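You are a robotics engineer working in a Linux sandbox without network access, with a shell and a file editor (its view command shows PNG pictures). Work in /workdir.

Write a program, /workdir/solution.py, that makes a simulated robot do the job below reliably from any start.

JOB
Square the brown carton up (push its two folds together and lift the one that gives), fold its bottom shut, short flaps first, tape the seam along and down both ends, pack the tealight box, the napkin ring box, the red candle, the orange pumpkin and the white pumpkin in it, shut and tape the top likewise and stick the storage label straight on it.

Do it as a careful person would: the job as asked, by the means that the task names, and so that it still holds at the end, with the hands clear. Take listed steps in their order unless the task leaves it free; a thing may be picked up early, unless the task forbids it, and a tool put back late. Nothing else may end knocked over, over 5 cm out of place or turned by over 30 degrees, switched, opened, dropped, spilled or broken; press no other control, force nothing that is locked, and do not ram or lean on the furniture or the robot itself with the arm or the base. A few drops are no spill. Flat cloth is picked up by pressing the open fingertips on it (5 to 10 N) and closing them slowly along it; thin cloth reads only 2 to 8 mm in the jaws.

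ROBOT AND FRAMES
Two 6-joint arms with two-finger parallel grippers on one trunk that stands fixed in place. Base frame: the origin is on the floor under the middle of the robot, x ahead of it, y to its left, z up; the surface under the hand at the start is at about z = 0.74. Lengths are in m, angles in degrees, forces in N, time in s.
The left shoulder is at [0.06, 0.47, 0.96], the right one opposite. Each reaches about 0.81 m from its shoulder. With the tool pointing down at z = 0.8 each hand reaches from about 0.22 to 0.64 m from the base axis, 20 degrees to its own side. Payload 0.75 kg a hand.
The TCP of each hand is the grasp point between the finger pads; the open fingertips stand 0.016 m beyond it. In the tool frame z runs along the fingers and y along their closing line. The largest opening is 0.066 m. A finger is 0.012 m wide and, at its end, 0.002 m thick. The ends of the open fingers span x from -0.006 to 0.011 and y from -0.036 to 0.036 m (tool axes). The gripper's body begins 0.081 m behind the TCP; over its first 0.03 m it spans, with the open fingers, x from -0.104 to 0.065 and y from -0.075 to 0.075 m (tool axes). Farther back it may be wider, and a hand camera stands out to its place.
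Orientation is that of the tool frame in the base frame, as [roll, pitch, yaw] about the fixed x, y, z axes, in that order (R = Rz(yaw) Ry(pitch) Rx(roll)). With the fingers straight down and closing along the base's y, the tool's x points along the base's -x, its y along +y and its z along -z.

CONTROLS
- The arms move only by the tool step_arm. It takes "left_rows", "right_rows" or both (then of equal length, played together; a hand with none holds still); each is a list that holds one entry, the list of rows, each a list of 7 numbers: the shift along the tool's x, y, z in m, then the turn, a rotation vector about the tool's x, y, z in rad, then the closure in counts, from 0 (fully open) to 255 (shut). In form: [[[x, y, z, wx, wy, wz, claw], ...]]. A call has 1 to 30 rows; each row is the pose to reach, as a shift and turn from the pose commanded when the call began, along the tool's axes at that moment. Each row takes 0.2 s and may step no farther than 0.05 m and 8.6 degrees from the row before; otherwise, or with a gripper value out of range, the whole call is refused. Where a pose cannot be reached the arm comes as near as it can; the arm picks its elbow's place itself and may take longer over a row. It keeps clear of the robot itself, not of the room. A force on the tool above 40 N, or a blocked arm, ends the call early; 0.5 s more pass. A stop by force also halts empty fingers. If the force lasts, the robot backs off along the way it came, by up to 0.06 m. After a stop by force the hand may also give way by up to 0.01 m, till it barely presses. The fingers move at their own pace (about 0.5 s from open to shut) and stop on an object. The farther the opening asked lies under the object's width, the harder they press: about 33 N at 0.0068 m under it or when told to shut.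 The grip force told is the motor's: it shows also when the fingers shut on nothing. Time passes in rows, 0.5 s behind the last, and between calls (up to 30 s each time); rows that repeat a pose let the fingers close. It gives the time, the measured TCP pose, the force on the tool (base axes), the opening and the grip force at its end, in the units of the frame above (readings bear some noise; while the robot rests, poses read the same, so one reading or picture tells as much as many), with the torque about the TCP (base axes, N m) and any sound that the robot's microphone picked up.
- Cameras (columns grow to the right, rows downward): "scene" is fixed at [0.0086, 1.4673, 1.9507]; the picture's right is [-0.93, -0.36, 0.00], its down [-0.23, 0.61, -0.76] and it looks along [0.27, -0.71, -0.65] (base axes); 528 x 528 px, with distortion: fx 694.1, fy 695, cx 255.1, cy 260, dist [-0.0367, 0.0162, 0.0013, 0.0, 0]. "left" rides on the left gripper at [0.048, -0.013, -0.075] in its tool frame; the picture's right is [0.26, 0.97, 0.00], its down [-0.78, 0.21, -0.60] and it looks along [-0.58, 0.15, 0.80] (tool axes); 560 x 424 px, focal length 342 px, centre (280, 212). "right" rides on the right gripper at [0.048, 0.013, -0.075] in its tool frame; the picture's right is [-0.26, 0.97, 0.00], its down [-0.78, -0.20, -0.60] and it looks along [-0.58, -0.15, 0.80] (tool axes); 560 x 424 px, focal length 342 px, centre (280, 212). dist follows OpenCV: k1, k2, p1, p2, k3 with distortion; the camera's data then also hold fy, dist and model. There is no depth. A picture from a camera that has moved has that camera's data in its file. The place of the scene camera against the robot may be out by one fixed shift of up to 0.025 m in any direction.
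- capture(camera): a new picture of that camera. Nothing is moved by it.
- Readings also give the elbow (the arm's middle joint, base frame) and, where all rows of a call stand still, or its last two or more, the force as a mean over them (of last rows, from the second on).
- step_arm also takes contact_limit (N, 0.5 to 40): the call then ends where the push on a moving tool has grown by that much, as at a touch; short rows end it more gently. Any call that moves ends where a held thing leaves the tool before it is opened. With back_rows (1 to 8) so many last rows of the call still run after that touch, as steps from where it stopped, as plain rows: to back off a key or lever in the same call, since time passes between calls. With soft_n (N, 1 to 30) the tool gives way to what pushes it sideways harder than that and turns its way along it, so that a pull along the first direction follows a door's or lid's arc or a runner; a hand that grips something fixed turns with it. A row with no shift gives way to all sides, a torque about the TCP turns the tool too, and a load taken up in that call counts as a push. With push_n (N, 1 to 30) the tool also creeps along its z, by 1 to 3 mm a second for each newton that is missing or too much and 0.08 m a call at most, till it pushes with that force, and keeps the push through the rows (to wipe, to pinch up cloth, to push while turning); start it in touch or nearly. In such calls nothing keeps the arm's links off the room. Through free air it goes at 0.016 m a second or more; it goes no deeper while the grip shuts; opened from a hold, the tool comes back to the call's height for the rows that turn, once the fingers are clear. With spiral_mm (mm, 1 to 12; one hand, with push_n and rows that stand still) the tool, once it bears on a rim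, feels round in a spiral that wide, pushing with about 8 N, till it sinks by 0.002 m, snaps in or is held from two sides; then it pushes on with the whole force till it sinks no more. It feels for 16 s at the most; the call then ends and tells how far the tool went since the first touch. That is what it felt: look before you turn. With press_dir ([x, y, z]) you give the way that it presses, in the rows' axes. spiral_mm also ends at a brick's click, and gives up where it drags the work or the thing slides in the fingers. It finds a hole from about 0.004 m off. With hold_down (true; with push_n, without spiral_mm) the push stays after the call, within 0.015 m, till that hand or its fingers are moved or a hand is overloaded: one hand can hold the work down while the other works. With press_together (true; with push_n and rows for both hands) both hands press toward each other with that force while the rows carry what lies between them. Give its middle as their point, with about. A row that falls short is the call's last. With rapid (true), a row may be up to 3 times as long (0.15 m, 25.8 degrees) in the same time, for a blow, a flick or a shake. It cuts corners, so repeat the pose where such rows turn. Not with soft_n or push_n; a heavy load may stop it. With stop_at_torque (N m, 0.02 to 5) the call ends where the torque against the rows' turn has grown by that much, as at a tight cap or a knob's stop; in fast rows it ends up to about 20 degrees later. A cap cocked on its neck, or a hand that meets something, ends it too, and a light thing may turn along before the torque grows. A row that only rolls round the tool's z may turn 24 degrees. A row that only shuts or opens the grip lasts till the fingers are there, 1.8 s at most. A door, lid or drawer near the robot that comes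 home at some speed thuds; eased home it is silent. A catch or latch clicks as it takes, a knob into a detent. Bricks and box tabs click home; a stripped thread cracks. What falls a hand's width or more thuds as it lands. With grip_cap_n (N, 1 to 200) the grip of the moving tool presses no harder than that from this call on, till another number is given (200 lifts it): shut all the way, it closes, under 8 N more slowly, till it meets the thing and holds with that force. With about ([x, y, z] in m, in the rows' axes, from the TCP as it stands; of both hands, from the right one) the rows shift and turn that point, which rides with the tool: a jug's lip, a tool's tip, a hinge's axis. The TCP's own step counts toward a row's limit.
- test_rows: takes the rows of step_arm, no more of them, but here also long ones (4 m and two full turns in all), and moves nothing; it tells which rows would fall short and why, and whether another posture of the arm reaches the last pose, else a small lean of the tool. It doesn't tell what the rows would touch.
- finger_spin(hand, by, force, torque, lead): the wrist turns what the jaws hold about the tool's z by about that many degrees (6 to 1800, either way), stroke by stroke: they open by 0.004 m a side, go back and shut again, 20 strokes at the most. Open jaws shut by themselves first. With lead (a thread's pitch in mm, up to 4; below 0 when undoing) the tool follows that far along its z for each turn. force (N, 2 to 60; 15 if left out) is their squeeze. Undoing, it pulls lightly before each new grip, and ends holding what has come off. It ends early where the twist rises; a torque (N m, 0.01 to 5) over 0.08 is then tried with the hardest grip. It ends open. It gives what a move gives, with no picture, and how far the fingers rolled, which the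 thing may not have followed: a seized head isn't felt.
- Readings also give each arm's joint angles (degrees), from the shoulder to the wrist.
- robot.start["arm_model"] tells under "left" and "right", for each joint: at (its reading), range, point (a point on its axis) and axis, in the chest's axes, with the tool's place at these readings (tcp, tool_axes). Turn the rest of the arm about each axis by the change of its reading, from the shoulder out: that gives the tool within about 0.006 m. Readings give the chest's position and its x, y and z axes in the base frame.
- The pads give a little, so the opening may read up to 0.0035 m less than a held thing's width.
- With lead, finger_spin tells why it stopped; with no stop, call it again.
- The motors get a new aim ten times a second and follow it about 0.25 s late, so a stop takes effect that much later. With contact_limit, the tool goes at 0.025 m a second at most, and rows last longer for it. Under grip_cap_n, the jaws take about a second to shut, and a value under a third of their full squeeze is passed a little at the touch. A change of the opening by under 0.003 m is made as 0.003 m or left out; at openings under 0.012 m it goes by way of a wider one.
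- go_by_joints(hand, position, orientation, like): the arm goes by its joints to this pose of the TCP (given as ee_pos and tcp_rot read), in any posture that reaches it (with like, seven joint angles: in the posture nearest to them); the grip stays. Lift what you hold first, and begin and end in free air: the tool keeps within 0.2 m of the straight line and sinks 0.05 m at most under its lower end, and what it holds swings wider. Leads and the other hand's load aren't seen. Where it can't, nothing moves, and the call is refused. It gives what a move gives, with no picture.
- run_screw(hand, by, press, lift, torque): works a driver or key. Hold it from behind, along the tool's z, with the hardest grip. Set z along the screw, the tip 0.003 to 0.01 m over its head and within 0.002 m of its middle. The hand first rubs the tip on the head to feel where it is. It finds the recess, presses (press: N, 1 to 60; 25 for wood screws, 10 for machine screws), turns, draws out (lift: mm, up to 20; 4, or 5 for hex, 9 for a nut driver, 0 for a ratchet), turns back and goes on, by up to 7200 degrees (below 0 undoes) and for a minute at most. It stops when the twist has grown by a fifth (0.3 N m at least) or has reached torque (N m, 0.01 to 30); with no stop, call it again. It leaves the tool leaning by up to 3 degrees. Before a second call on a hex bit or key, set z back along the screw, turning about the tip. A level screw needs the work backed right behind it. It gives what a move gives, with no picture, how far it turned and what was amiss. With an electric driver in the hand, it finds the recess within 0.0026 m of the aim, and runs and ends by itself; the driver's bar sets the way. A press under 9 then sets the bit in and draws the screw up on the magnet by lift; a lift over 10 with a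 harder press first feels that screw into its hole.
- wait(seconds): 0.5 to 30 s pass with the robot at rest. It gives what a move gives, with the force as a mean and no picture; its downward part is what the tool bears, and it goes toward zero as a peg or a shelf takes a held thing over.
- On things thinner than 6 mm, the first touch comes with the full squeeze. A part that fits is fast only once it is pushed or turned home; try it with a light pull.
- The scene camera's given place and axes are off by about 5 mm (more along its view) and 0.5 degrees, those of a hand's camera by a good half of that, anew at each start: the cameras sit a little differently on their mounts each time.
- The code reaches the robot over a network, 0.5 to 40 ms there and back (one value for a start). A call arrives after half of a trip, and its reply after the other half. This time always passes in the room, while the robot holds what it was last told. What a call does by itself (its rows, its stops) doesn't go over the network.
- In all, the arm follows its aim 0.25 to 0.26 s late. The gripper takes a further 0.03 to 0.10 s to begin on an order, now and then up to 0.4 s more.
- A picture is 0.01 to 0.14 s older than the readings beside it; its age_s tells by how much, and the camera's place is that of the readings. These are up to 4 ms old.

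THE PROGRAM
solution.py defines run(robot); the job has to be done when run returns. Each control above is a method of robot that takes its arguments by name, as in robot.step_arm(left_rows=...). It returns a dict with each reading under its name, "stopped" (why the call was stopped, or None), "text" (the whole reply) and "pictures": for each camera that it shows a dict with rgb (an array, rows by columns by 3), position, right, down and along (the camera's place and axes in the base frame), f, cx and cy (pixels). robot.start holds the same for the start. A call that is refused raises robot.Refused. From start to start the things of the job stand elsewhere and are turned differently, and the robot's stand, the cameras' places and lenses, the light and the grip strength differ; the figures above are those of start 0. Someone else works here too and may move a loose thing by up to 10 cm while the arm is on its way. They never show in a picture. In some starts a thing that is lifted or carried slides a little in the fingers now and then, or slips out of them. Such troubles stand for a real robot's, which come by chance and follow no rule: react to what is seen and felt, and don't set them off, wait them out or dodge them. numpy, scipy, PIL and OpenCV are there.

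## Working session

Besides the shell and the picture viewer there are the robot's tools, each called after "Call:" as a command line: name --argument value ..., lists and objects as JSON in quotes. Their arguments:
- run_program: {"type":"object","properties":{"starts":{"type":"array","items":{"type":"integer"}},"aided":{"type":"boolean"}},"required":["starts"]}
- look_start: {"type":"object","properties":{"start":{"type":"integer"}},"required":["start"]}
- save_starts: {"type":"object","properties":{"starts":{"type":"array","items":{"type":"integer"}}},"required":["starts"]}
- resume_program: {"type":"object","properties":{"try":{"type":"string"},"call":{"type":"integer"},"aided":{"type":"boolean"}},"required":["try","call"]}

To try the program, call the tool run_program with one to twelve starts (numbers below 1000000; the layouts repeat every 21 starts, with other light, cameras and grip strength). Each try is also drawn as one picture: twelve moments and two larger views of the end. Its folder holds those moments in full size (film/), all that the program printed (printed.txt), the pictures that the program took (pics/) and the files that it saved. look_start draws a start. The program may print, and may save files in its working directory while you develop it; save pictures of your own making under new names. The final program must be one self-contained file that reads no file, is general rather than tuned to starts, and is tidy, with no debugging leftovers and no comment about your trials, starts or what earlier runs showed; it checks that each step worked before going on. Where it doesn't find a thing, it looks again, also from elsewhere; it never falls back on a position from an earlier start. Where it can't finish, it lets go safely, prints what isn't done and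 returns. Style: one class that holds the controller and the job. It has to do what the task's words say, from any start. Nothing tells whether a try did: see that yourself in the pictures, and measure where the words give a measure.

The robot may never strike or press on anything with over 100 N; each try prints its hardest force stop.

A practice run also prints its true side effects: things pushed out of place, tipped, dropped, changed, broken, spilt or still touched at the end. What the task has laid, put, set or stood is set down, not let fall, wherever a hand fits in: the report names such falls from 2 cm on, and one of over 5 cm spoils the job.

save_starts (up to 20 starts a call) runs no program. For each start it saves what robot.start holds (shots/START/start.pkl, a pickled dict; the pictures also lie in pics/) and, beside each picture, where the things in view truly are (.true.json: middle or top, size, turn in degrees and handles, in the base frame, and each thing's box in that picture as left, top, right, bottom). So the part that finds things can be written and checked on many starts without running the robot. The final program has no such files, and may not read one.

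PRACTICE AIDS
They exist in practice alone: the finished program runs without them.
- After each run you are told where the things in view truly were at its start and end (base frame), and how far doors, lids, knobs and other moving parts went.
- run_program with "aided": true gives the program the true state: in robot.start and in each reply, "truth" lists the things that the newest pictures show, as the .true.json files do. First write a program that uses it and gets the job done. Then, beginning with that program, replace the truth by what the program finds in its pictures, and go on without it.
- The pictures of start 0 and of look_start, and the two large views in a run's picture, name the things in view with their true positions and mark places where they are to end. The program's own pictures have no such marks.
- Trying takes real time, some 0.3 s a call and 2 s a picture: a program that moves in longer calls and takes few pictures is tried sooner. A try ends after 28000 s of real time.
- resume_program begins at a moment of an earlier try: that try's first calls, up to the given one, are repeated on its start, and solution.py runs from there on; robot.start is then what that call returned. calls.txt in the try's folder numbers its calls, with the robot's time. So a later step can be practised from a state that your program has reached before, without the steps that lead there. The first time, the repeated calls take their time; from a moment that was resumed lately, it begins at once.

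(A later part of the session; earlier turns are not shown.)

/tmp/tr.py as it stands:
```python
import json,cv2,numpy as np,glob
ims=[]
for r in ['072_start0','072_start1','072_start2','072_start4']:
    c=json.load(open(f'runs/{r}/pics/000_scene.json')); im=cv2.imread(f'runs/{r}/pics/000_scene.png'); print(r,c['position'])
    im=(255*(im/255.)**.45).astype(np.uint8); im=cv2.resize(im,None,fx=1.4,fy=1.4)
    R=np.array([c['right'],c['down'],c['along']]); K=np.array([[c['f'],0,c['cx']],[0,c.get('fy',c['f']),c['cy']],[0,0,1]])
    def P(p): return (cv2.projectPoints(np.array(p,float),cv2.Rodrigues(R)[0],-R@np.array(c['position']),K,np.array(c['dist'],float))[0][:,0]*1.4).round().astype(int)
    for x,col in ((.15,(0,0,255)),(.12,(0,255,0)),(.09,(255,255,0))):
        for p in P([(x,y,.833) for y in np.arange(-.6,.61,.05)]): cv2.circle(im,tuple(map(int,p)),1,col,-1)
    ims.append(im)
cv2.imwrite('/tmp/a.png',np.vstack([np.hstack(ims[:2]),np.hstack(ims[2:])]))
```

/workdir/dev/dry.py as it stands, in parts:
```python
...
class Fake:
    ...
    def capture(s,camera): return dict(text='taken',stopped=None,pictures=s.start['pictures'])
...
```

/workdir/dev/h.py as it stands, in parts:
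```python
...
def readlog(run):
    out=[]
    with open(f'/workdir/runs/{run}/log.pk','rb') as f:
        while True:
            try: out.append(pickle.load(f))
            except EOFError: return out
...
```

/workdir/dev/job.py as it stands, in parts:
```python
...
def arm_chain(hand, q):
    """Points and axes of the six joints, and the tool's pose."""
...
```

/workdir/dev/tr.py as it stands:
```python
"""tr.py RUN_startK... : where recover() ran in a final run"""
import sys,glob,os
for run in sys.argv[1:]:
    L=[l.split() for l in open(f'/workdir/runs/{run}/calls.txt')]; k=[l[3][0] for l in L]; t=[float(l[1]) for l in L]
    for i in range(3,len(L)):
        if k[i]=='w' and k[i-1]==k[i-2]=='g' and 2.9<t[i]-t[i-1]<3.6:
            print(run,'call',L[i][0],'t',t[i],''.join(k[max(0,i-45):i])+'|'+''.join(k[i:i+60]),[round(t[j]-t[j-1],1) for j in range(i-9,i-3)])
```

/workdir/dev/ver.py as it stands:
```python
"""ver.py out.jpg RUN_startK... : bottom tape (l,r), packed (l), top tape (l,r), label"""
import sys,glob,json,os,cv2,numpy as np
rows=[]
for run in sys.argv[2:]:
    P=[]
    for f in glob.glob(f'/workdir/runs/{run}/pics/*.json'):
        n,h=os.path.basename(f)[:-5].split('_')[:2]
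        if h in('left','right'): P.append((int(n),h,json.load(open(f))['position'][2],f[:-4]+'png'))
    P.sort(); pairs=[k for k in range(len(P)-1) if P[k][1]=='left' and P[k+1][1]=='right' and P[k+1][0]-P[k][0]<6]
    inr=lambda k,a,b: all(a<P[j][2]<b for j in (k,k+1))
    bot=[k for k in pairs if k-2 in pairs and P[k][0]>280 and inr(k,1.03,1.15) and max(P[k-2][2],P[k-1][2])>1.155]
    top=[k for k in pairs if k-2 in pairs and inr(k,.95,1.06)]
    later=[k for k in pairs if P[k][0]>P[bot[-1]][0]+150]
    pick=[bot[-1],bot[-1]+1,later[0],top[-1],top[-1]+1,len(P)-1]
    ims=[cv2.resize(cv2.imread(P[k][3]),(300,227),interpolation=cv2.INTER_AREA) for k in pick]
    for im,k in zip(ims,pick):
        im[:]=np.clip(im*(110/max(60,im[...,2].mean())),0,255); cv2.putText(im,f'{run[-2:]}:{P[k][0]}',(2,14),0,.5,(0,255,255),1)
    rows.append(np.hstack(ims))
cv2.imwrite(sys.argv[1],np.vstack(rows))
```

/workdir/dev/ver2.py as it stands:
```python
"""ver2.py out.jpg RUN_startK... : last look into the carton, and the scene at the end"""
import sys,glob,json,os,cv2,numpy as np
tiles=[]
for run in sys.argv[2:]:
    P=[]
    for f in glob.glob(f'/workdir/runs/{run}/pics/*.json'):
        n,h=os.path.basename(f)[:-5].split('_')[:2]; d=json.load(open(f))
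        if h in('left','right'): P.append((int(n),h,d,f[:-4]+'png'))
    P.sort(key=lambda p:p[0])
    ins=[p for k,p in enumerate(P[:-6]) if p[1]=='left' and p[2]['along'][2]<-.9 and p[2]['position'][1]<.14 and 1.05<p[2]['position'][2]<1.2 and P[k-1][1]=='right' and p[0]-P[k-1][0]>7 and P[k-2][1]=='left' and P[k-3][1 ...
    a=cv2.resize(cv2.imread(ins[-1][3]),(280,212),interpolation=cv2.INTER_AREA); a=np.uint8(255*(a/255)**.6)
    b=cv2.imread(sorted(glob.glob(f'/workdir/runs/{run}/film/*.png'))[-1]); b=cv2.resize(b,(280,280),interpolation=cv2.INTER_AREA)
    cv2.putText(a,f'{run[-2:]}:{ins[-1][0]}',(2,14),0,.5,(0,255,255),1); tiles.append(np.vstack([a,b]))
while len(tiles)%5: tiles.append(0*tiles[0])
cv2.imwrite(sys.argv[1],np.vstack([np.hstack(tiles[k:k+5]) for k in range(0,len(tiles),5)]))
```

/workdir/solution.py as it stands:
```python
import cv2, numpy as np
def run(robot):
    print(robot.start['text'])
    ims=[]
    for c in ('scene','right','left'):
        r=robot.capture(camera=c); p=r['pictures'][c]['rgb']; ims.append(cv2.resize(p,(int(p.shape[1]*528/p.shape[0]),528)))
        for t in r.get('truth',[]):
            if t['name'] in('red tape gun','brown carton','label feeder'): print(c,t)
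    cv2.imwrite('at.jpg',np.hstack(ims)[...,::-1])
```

View /workdir/runs/124_start121/at.jpg

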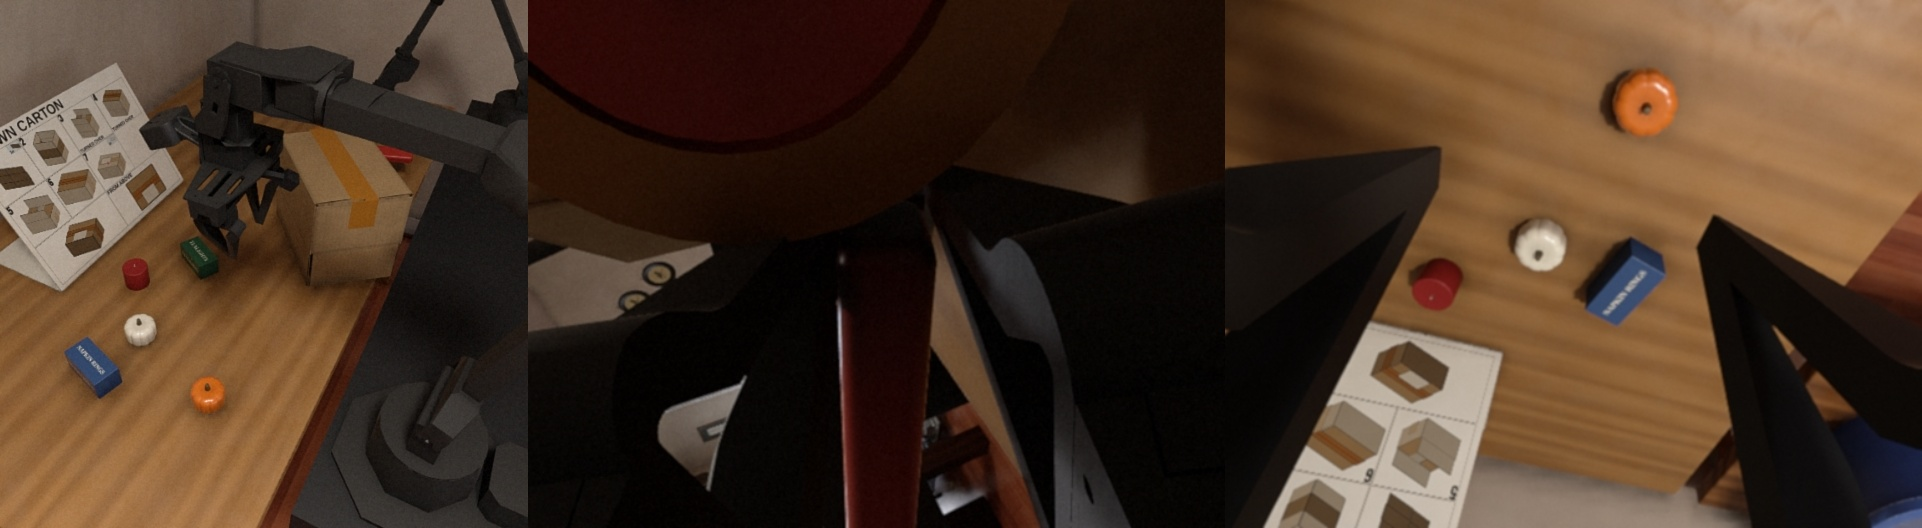

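```bash
cd /workdir; cp dev/final_122.py solution.py; sed -n '85,160p' runs/123_start121/log.txt | grep -v "^\[[0-9]* [0-9]*s\] [0-9.]* \[" | cut -c1-200; sed -n '388,425p' runs/123_start121/log.txt | cut -c1-220; cat dev/off.py
```

```text
[190 322s] long 15 5.0 bbf=8.6 ftf=0.8 lbf=96.2 rbf=96.9 rw=89.8 C(274 -37 881 y-53 t90) |l e8,7,-2 F-3.2,7.5,6 w0.0 |r e-1,0,-2 F-0.4,-0.4,4 w61.6
[191 323s] long 30 5.0 bbf=24.9 ftf=0.8 lbf=96.3 rbf=97.0 rw=89.5 C(274 -38 881 y-53 t90) |l e6,5,0 F3.2,-2.1,4 w0.0 |r e0,0,-2 F-0.2,-0.2,4 w61.6
[192 324s] long 45 5.0 bbf=44.6 ftf=0.8 lbf=96.3 rbf=97.0 rw=89.5 C(274 -38 881 y-53 t90) |l e1,1,-3 F12.0,-19.8,-5 w0.0 |r e0,0,-2 F-0.3,-0.3,4 w61.6
[195 329s] long 56 4.3 bbf=55.9 lbf=87.5 rbf=88.0 rw=89.6 C(274 -37 881 y-53 t90) |l e0,1,-3 F0.6,-1.3,1 w0.0 |r e-1,1,-1 F0.7,1.3,-4 w36.4
[196 330s] long 67 4.0 bbf=67.3 lbf=88.3 rbf=88.6 rw=89.6 C(275 -37 882 y-53 t90) |l e0,1,-3 F3.1,-6.2,-2 w0.0 |r e-1,1,-1 F0.7,1.3,-4 w36.4
[197 332s] long 78 4.0 bbf=79.5 lbf=89.1 lw=89.6 rbf=89.2 C(275 -36 882 y-53 t90) |l e-1,2,-5 F10.0,-19.4,-8 w0.0 |r e-1,1,-1 F0.7,1.3,-4 w36.4
[198 333s] long 89 7.0 lw=89.6 C(275 -36 882 y-53 t90) |l e0,2,-4 F11.9,-22.4,-8 w0.0 |r e-1,1,-1 F0.7,1.3,-4 w36.4
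[198 333s] plan right press ['right', 2, 0] 50
[201 340s] long 0 5.0 rw=89.6 C(275 -36 882 y-53 t90) |l e0,2,-3 F12.5,-23.5,-8 w0.0 |r e1,0,-4 F-0.5,-0.9,3 w0.0
[202 341s] long 15 5.0 fbf=9.1 rw=88.7 C(279 -33 881 y-52 t90) |l e2,3,-3 F13.3,-23.7,-8 w0.0 |r e1,-1,-3 F0.7,0.3,2 w0.0
[203 342s] long 30 5.0 fbf=21.0 rw=88.3 C(281 -32 881 y-51 t90) |l e3,4,-3 F14.0,-24.2,-8 w0.0 |r e1,0,1 F0.8,0.4,5 w0.0
[204 343s] long 36 5.3 fbf=26.8 rw=88.3 C(281 -32 881 y-51 t90) |l e3,4,-3 F14.0,-24.2,-8 w0.0 |r e1,0,3 F1.6,1.3,9 w0.0
[207 347s] long 45 5.8 bbf=52.9 fbf=38.1 lbf=88.2 rbf=88.7 rw=88.4 C(278 -34 881 y-51 t90) |l e0,0,-1 F3.6,-6.4,-2 w0.8 |r e2,1,3 F1.2,0.8,11 w0.0
[208 348s] long 56 6.3 bbf=52.9 fbf=52.2 lbf=88.6 rbf=88.6 rw=88.4 C(275 -36 881 y-51 t90) |l e0,0,-1 F3.6,-6.4,-2 w0.8 |r e2,1,1 F2.0,1.8,10 w0.0
[209 350s] long 67 6.5 bbf=52.9 fbf=65.2 lbf=89.0 rbf=88.6 rw=88.4 C(273 -38 881 y-51 t90) |l e0,0,-1 F3.6,-6.4,-2 w0.8 |r e2,1,-1 F1.4,1.1,9 w0.0
[210 351s] long 78 6.3 bbf=52.9 fbf=77.0 lbf=89.3 rbf=88.6 rw=88.4 C(272 -39 881 y-51 t90) |l e0,0,-1 F3.6,-6.4,-2 w0.8 |r e2,1,-2 F1.7,1.6,8 w0.0
[211 352s] long 89 8.8 bbf=52.9 rw=88.4 C(274 -37 881 y-51 t90) |l e0,0,-1 F3.6,-6.4,-2 w0.8 |r e3,1,-4 F1.4,1.1,8 w0.0
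[220 377s] carton q0.54 err [-1. -4.  1.] y-0.3 skew -1.8 [52. 88. 53. 89.]
[220 377s]  bbf=51.8 fbf=53.2 lbf=88.6 rbf=88.6 rw=88.4 C(273 -37 881 y-52 t90)
[221 378s] MARK fold_long_flaps
[221 378s] STEP seal
[221 378s] work place 0.35 0.05 51.0 0.0365 t
[221 378s] gain taping 0.0275
[224 382s] see tape gun m1.42 q0.53 [-12.  -5.   3.] y-1
[224 382s] plan right take [68, 0, 11] -1
[226 390s] see tape gun m0.00 q0.60 [-10.  -4.   3.] y-1
[230 396s] grasp tape gun 0.024 27.7
[230 396s] plan right lift [68, 0, 11] 34
[239 418s] gun fit q0.46 [-4. -0. -5.] [ 0.2 -0.8 -0.6]
[245 426s] carton q0.54 err [-1. -4.  2.] y-0.7 skew -1.7 [52. 88. 56. 89.]
[245 426s]  bbf=51.8 fbf=53.1 ftf=0.9 lbf=88.6 lw=88.4 rbf=88.6 C(275 -34 881 y-51 t90)
[245 426s] plan right up [76] 50
[245 426s] plan right roll [80, 0, 0] 26
[247 436s] plan left straddle [30, 40] 50
[249 438s] check ('left',) q0.52 [-1.  0. -2.]
[252 444s] hold lw=88.2 C(274 -32 883 y-51 t90) |l e0,0,0 F-4.3,6.6,18 w65.2 |r e0,1,-1 F3.6,3.8,-1 w21.6
[275 473s] set [  -1 -100   69] true [   6 -107   71] sw [3 1] w21.6 F2 q2 -0.2 rip
[291 488s] rips [-100.  -99.  -81.  -64.  -46.  -22.]
[292 489s] plan left bear [0.06, 0.05, 45, 60] 17
[295 495s] hold btf=1.6 lw=88.3 C(273 -30 881 y-51 t90) |l e3,0,1 F3.8,-5.0,14 w30.0 |r e-1,1,-1 F4.1,5.2,-2 w21.6
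[317 515s] rips [-10.  -2.  14.  38.  57.  74.  92. 113.]
[330 536s] off rw=88.3 C(273 -30 881 y-51 t90)
[332] !! step_arm None ['heard: snap']
[333 548s] tuck 20 68 97.5515 67.9 9.3879 62 11.1742
[335 556s] plan right lay [68, 0, 11] 3
[345 588s] see tape gun m1.46 q0.58 [-13.  -5.   4.] y-0
[345 588s] see tape gun m1.04 q0.25 [ -8. -11.  -7.] y25
[345 588s] see tape gun m1.06 q0.24 [-13.   0. -13.] y-4
[345 588s] see tape gun m1.16 q0.26 [-13.  -4.  -3.] y-5
[345 588s] see tape gun m0.73 q0.22 [ 61. -19. 144.] y16
[345 588s] see tape gun m1.32 q0.35 [-18. -27.  62.] y6
[345 588s] see tape gun m1.01 q0.31 [ -4. -23.  59.] y-3
[345 588s] see tape gun m0.98 q0.23 [-16. -26.  55.] y4
[345 588s] see tape gun m1.04 q0.18 [-16. -28.  57.] y10
[345 588s] gun back 0.0034 3.4607 [0. 0. 1.]
[357 614s] carton q0.43 err [-2. -4.  0.] y-0.7 skew -0.8 [87. 90. 87. 90.]
[357 614s]  rw=88.3 C(273 -30 881 y-51 t90)
[781 1381s]  btf=90.2 ftf=90.3 ltf=90.0 rtf=90.0 rw=88.3 C(432 111 797 y-54 t90)
[784 1386s] see label m0.83 q0.82 [-4. -5.  4.] y0
[784 1386s] plan right peel [0, 40] 9
[789 1394s] see label m0.00 q0.83 [-8. -4.  4.] y-0
[795 1401s] nip 0.0036
[797 1404s] grasp label 0.0 28.4
[798 1408s] plan right lay [0.044] 41
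[802 1416s] label white 0.87 q0.58 [ 3. -3. -1.] tilt 35 y-1 fit [ 1. -0.  0.] [ 0.1 -0.1 -0.9]
[802 1416s] plan right lay [0.044] 41
[802 1416s] plan left sweep [35] 50
[805 1420s] check ('left',) q0.45 [ 7. 20.  2.]
[805 1420s] TROUBLE 1 lay_label the carton is not where it was @ lay_label:2543 ready_to_dab:2515 check_carton:1366
[807 1421s] MARK trouble1
[820 1446s] carton q0.48 err [-2. -4.  0.] y-0.1 skew 1.2 [88. 90. 86. 90.]
[820 1446s]  btf=90.2 ftf=90.3 ltf=90.0 rw=88.3 C(432 111 797 y-54 t90)
[820 1446s] plan right lay [0.044] 42
[825 1457s] label white 0.88 q0.61 [ 2. -3. -0.] tilt 35 y1 fit [-0. -1. -0.] [0.  0.1 1.1]
[825 1457s] plan right lay [0.044] 42
[825 1457s] plan left sweep [35] 50
[827 1461s] check ('left',) q0.47 [ 7. 20.  2.]
[827 1461s] TROUBLE 2 lay_label the carton is not where it was @ lay_label:2543 ready_to_dab:2515 check_carton:1366
[829 1462s] MARK trouble2
[842 1488s] carton q0.47 err [-2. -5. -0.] y0.1 skew 1.2 [88. 90. 86. 90.]
[842 1488s]  btf=90.2 ftf=90.3 ltf=90.0 rw=88.3 C(432 111 797 y-54 t90)
[842 1488s] plan right lay [0.044] 41
[847 1499s] label white 0.88 q0.64 [ 2. -2. -0.] tilt 34 y-1 fit [ 0.  0. -0.] [ 0.  -0.  -1.6]
[847 1499s] plan right lay [0.044] 41
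[847 1499s] plan left sweep [35] 50
[850 1503s] check ('left',) q0.23 [-4.  6. -0.]
[853 1508s] label laid q0.00 [ 9. 42. 13.] tilt 2 y0
[858 1516s] label left q0.00 [ 3. 40.  2.] tilt 0 y0
[860 1518s] MARK lay_label
[860 1518s] STEP smooth_label
[861 1522s] plan left sweep [35] 50
[863 1524s] check ('left',) q0.33 [-1. -2.  0.]
[878 1544s] label white 0.95 q0.93 [ 4. 39.  0.] tilt 0 y-1 fit [ 2. 42.  3.] [ 0.   0.  -0.5]
[879 1545s] MARK smooth_label
[879 1545s] STEP rest
"""offline copy of a checkpoint, on the kinematic fake robot"""
import sys; sys.path.insert(0,'/workdir/dev')
from sim import *
def state(name,fit=None):
    J=Sim(layout(5)); R=J.robot; d=pickle.load(open('/workdir/runs/'+name+'.pkl','rb')); d.pop('_n'); J.T=d.pop('_T')
    for h in HANDS:
        for k,v in J.arms[h].__dict__.items(): d['arms'][h].__dict__.setdefault(k,v)
    J.__dict__.update(d); J.step='x'
    if fit: J.carton=pickle.load(open('/workdir/runs/'+fit+'.fit','rb'))[1]
    return J
def view(run,n): return pickle.load(open(glob.glob(f'/workdir/runs/{run}/v/{n:04d}_*.pkl')[0],'rb'))
def eyes(name):
    """checkpoint with the real perception"""
    J=CartonPacker.__new__(CartonPacker); d=pickle.load(open('/workdir/runs/'+name+'.pkl','rb')); J.__dict__.update(d); J.T=d['_T']; J.say=print; return J
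```

```bash
cd /workdir/dev; cat > _m.py <<'EOF'
from h import *
for e in readlog('123_start121'):
    n,t,sent,read,goal,push,F,M,w=e['right']
    if 332<=n<=343: print(n,round(t),np.degrees(read).round(1),np.degrees(goal-read).round(1),arm_chain('right',read)[2][:3,3].round(3),Rotation.from_matrix(arm_chain('right',read)[2][:3,:3]).as_euler('xyz',degrees=True).round(1),F,M,w)
EOF
python3 _m.py; cat > ../solution.py <<'EOF'
import cv2, numpy as np
def run(robot):
    print('\n'.join(l for l in robot.start['text'].split('\n') if not l.startswith(('left','chest'))))
    r=robot.capture(camera='right')
    for t in r.get('truth',[]):
        if t['name'] in('red tape gun',): print(t)
EOF
```

```text
332 546 [  22.6   67.9   18.2   80.9 -102.  -168.2] [0.5 1.5 1.8 0.1 0.  0.2] [ 0.648 -0.434  1.066] [ -81.6   17.4 -167.6] [-7.6 -4.4  2.2] [ 0.   -0.28  0.11] 0.0216
333 548 [   9.3   67.9   18.1   84.8 -102.  -168.5] [0.1 1.5 1.9 0.2 0.  0.5] [ 0.641 -0.572  1.053] [-85.6  16.5 178.2] [-7.1 -1.8  1.6] [-0.08 -0.24  0.1 ] 0.0216
334 554 [   9.4   27.4   96.6   85.  -102.  -133.3] [-0.  -0.3  0.4  0.  -0.  -0.6] [ 0.501 -0.594  1.068] [ -78.9   13.6 -175.2] [ 8.   1.3 -6.6] [ 0.18 -0.22  0.08] 0.0216
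335 556 [   9.4   15.2  106.6   85.1 -102.  -135.5] [-0.1 -0.2  0.4 -0.1  0.  -0.5] [ 0.451 -0.602  1.112] [ -79.3   13.7 -175.8] [ 7.2  0.8 -6. ] [-0.01 -0.24  0.08] 0.0216
336 571 [  8.7  17.  144.  -34.9 -83.1 -70.4] [ 0.1 -0.1  0.2  0.4 -0.2 -0.7] [ 0.442 -0.297  0.976] [-81.2   8.6 -44.9] [ -0.5   0.  -10.1] [ 0.24  0.07 -0.05] 0.0216
337 575 [   5.8   10.3  124.6 -103.9  -73.7  -41.6] [ 0.  -0.3  0.2 -0.3  0.2 -0.4] [ 0.371 -0.251  0.961] [-111.2    0.8    3.3] [-0.7 -0.8 -8.4] [0.03 0.24 0.09] 0.0216
338 577 [  5.7  35.2 124.7 -95.7 -69.4 -67.5] [ 0.1 -0.2  0.3  0.6  0.2 -1. ] [ 0.371 -0.252  0.817] [-111.2    0.9    3.3] [-3.1  0.7 -1.4] [0.06 0.27 0.1 ] 0.0216
339 580 [  37.1   26.   109.2 -165.7  -41.5   24.4] [-0.1 -0.1  0.2 -0.1  0.1 -0.2] [ 0.368 -0.196  0.794] [-169.9    2.     2.4] [-4.1 -2.8 -2.4] [ 0.    0.1  -0.03] 0.0216
340 582 [  37.1   26.   109.1 -165.7  -41.5   24.2] [-0.1 -0.1  0.3 -0.1  0.   0. ] [ 0.368 -0.195  0.795] [-169.8    1.8    2.7] [-2.  -2.   0.7] [ 0.01 -0.07  0.02] 0.0296
341 582 [  37.4   25.1  110.9 -165.3  -40.7   24.3] [ 0.3 -0.1  0.1 -0.4  0.2  0.3] [ 0.361 -0.198  0.794] [-169.8    2.1    2.4] [ 4.9  3.5 -2.5] [-0.11  0.13  0.07] 0.0296
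342 583 [  35.9   15.7  109.6 -167.7  -51.3   25.9] [ 0.2 -0.1  0.1 -0.3 -0.   0.5] [ 0.362 -0.21   0.863] [-169.8    1.9    2.8] [-0.3  0.3 -3.2] [ 0.11 -0.1  -0.06] 0.0656
343 588 [  11.3  -22.7  124.2 -134.8  -81.2 -152.2] [ 0.2 -0.2  0.2  0.1  0.3 -0. ] [ 0.263 -0.286  1.058] [141.2 -23.9 163.7] [4.2 2.5 0.6] [-0.04 -0.17 -0.11] 0.0656
```

Call:
resume_program --try "122_start121" --call 334 --aided true

```text
start 121: the program ran to its end; ended at 568 s after 1 calls; force stops 0; side effects: tape gun is still touched; picture: runs/125_start121/film.png
truly, at the start (base frame, m): brown carton middle [0.334, 0.22, 0.742], turned -90.0 degrees; tealight box middle [0.561, -0.016, 0.758], turned -138.0 degrees; brown carton inside top [0.285, 0.22, 0.828], turned -90.0 degrees; napkin ring box middle [0.564, 0.511, 0.76], turned 162.0 degrees; red candle middle [0.63, 0.305, 0.761], turned 127.0 degrees; orange pumpkin middle [0.373, 0.469, 0.762], turned -108.0 degrees; white pumpkin middle [0.544, 0.411, 0.762], turned 179.0 degrees; storage label middle [0.665, -0.176, 0.815], turned -82.0 degrees; brown carton back wall middle [0.335, 0.05, 0.752], turned to 178.0 degrees (shut 90.0, open 0.0); brown carton back bottom flap middle [0.236, 0.05, 0.752], turned to 0.0 degrees (shut 90.0, open 0.0); brown carton back top flap middle [0.434, 0.051, 0.752], turned to 0.0 degrees (shut 90.0, open 0.0); red tape gun middle [0.407, -0.166, 0.769], turned 2.0 degrees; brown carton left wall middle [0.334, 0.255, 0.749], turned to 2.0 degrees (shut 90.0, open 0.0); brown carton front bottom flap middle [0.236, 0.219, 0.742], turned to 0.0 degrees (shut 90.0, open 0.0); brown carton left top flap middle [0.429, 0.255, 0.749], turned to 0.0 degrees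 (shut 90.0, open 0.0); brown carton left bottom flap middle [0.239, 0.255, 0.749], turned to 0.0 degrees (shut 90.0, open 0.0)
truly, at the end (base frame, m): brown carton middle [0.271, -0.031, 0.881], turned -50.0 degrees; tealight box middle [0.549, 0.207, 0.758], turned 150.0 degrees; brown carton inside top [0.338, 0.024, 0.931], turned -50.0 degrees; napkin ring box middle [0.564, 0.511, 0.76], turned 162.0 degrees; red candle middle [0.63, 0.305, 0.761], turned 127.0 degrees; orange pumpkin middle [0.373, 0.469, 0.762], turned -108.0 degrees; white pumpkin middle [0.544, 0.411, 0.762], turned 179.0 degrees; red tape gun middle [0.404, -0.239, 0.959], turned 8.0 degrees; brown carton right top flap middle [0.417, -0.072, 0.787], turned to 0.1 degrees (shut 90.0, open 0.0); brown carton front bottom flap middle [0.304, -0.004, 0.937], turned to 90.2 degrees (shut 90.0, open 0.0); brown carton back bottom flap middle [0.375, 0.047, 0.937], turned to 90.3 degrees (shut 90.0, open 0.0); brown carton front top flap middle [0.271, -0.031, 0.783], turned to 0.5 degrees (shut 90.0, open 0.0); brown carton back wall middle [0.409, 0.074, 0.881], turned to 92.3 degrees (shut 90.0, open 0.0); brown carton left bottom flap middle [0.289, 0.081, 0.933], turned to 90.0 degrees (shut 90.0, open 0.0); brown carton left wall middle [0.262, 0.116, 0.881], turned to 87.7 degrees (shut 90.0, open 0.0); label feeder middle [0.69, -0.172, 0.777], turned -82.0 degrees
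truly, parts that move: brown carton back wall turns from 90 (shut) to 0 (open) degrees: 178 at the start, 46.1 to 178 on the way, 92.3 at the end; brown carton back bottom flap turns from 90 (shut) to 0 (open) degrees: 0 at the start, 0 to 90.3 on the way, 90.3 at the end; brown carton back top flap turns from 90 (shut) to 0 (open) degrees: 0 at the start, -0.2 to 3.8 on the way, 1.2 at the end; brown carton left wall turns from 90 (shut) to 0 (open) degrees: 2 at the start, 2 to 133.9 on the way, 87.7 at the end; brown carton front bottom flap turns from 90 (shut) to 0 (open) degrees: 0 at the start, 0 to 90.3 on the way, 90.2 at the end; brown carton left top flap turns from 90 (shut) to 0 (open) degrees: 0 at the start, 0 to 0 on the way, -0 at the end; brown carton left bottom flap turns from 90 (shut) to 0 (open) degrees: 0 at the start, 0 to 129.3 on the way, 90 at the end; brown carton front top flap turns from 90 (shut) to 0 (open) degrees: 0 at the start, -2 to 3.5 on the way, 0.5 at the end
time: 568.2
right_ee_pos: [0.3716, -0.2544, 0.9584]
right_tcp_rot: [-111.2, 1.0, 2.8]
right_force: [0.7, -0.5, -7.7]
right_moment: [0.03, 0.21, 0.07]
right_width: 0.022
right_finger_force: 28.0
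right_joint angles: [5.3, 10.4, 0.0, 125.0, -103.8, -73.6, -42.0]
right_elbow: [0.172, -0.4601, 1.244]
right joints allow a turn about the tool's z of: [210.0, -130.0]
{'name': 'red tape gun', 'centre': [0.404, -0.239, 0.959], 'size': [0.307, 0.125, 0.058], 'yaw': 8.0, 'tilt': 73, 'foot_top_z': [0.839, 1.079], 'handles': [[0.313, -0.258, 0.978]]}
```

```bash
cd /workdir; cp dev/final_122.py solution.py
```

```text
(no output)
```

```bash
cd /workdir/dev; python3 ver.py /tmp/v122a.jpg 122_start10{1,2,3,4,5}; python3 ver.py /tmp/v122b.jpg 122_start10{6,7,8,9}; python3 ver2.py /tmp/v122c.jpg 122_start10{1,2,3,4,5,6,7,8,9}; python3 tr.py 122_start10{1,2,3,4,5,6,7,8,9}
```

```text
122_start102 call 586 t 1021.1 ssssssssssssssssssswssswcswcswcssscssssssgggg|wsssswcswcswcsswcsscssssssssswcswcsssscsssssssssswcswcswcswc [0.7, 1.3, 1.3, 1.9, 4.9, 0.7]
122_start103 call 450 t 768.6 sssssssswcsswcscssssscssssssswcsswcscssssgggg|wsssswcswcsssswcscssssscssssssssswcsswcscsssscssssssswcsswcs [0.0, 1.7, 3.1, 1.3, 4.2, 0.7]
122_start105 call 725 t 1206.2 sssssssssssssssssssssssssssssssssssssssssgggg|wsssswcswcswcswcswcsswcswcswcswcswcswcssswcsscssssssssssssss [1.5, 3.8, 6.3, 6.5, 11.0, 0.8]
122_start108 call 757 t 1311.9 ssswcswcswcswcsswcsssscsssssssssssssssggsgggg|wsssswcswcsswcswcsswcsssscssssssssssswcsswcsscssssssssswcswc [0.8, 6.0, 0.7, 0.8, 2.2, 0.8]
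```

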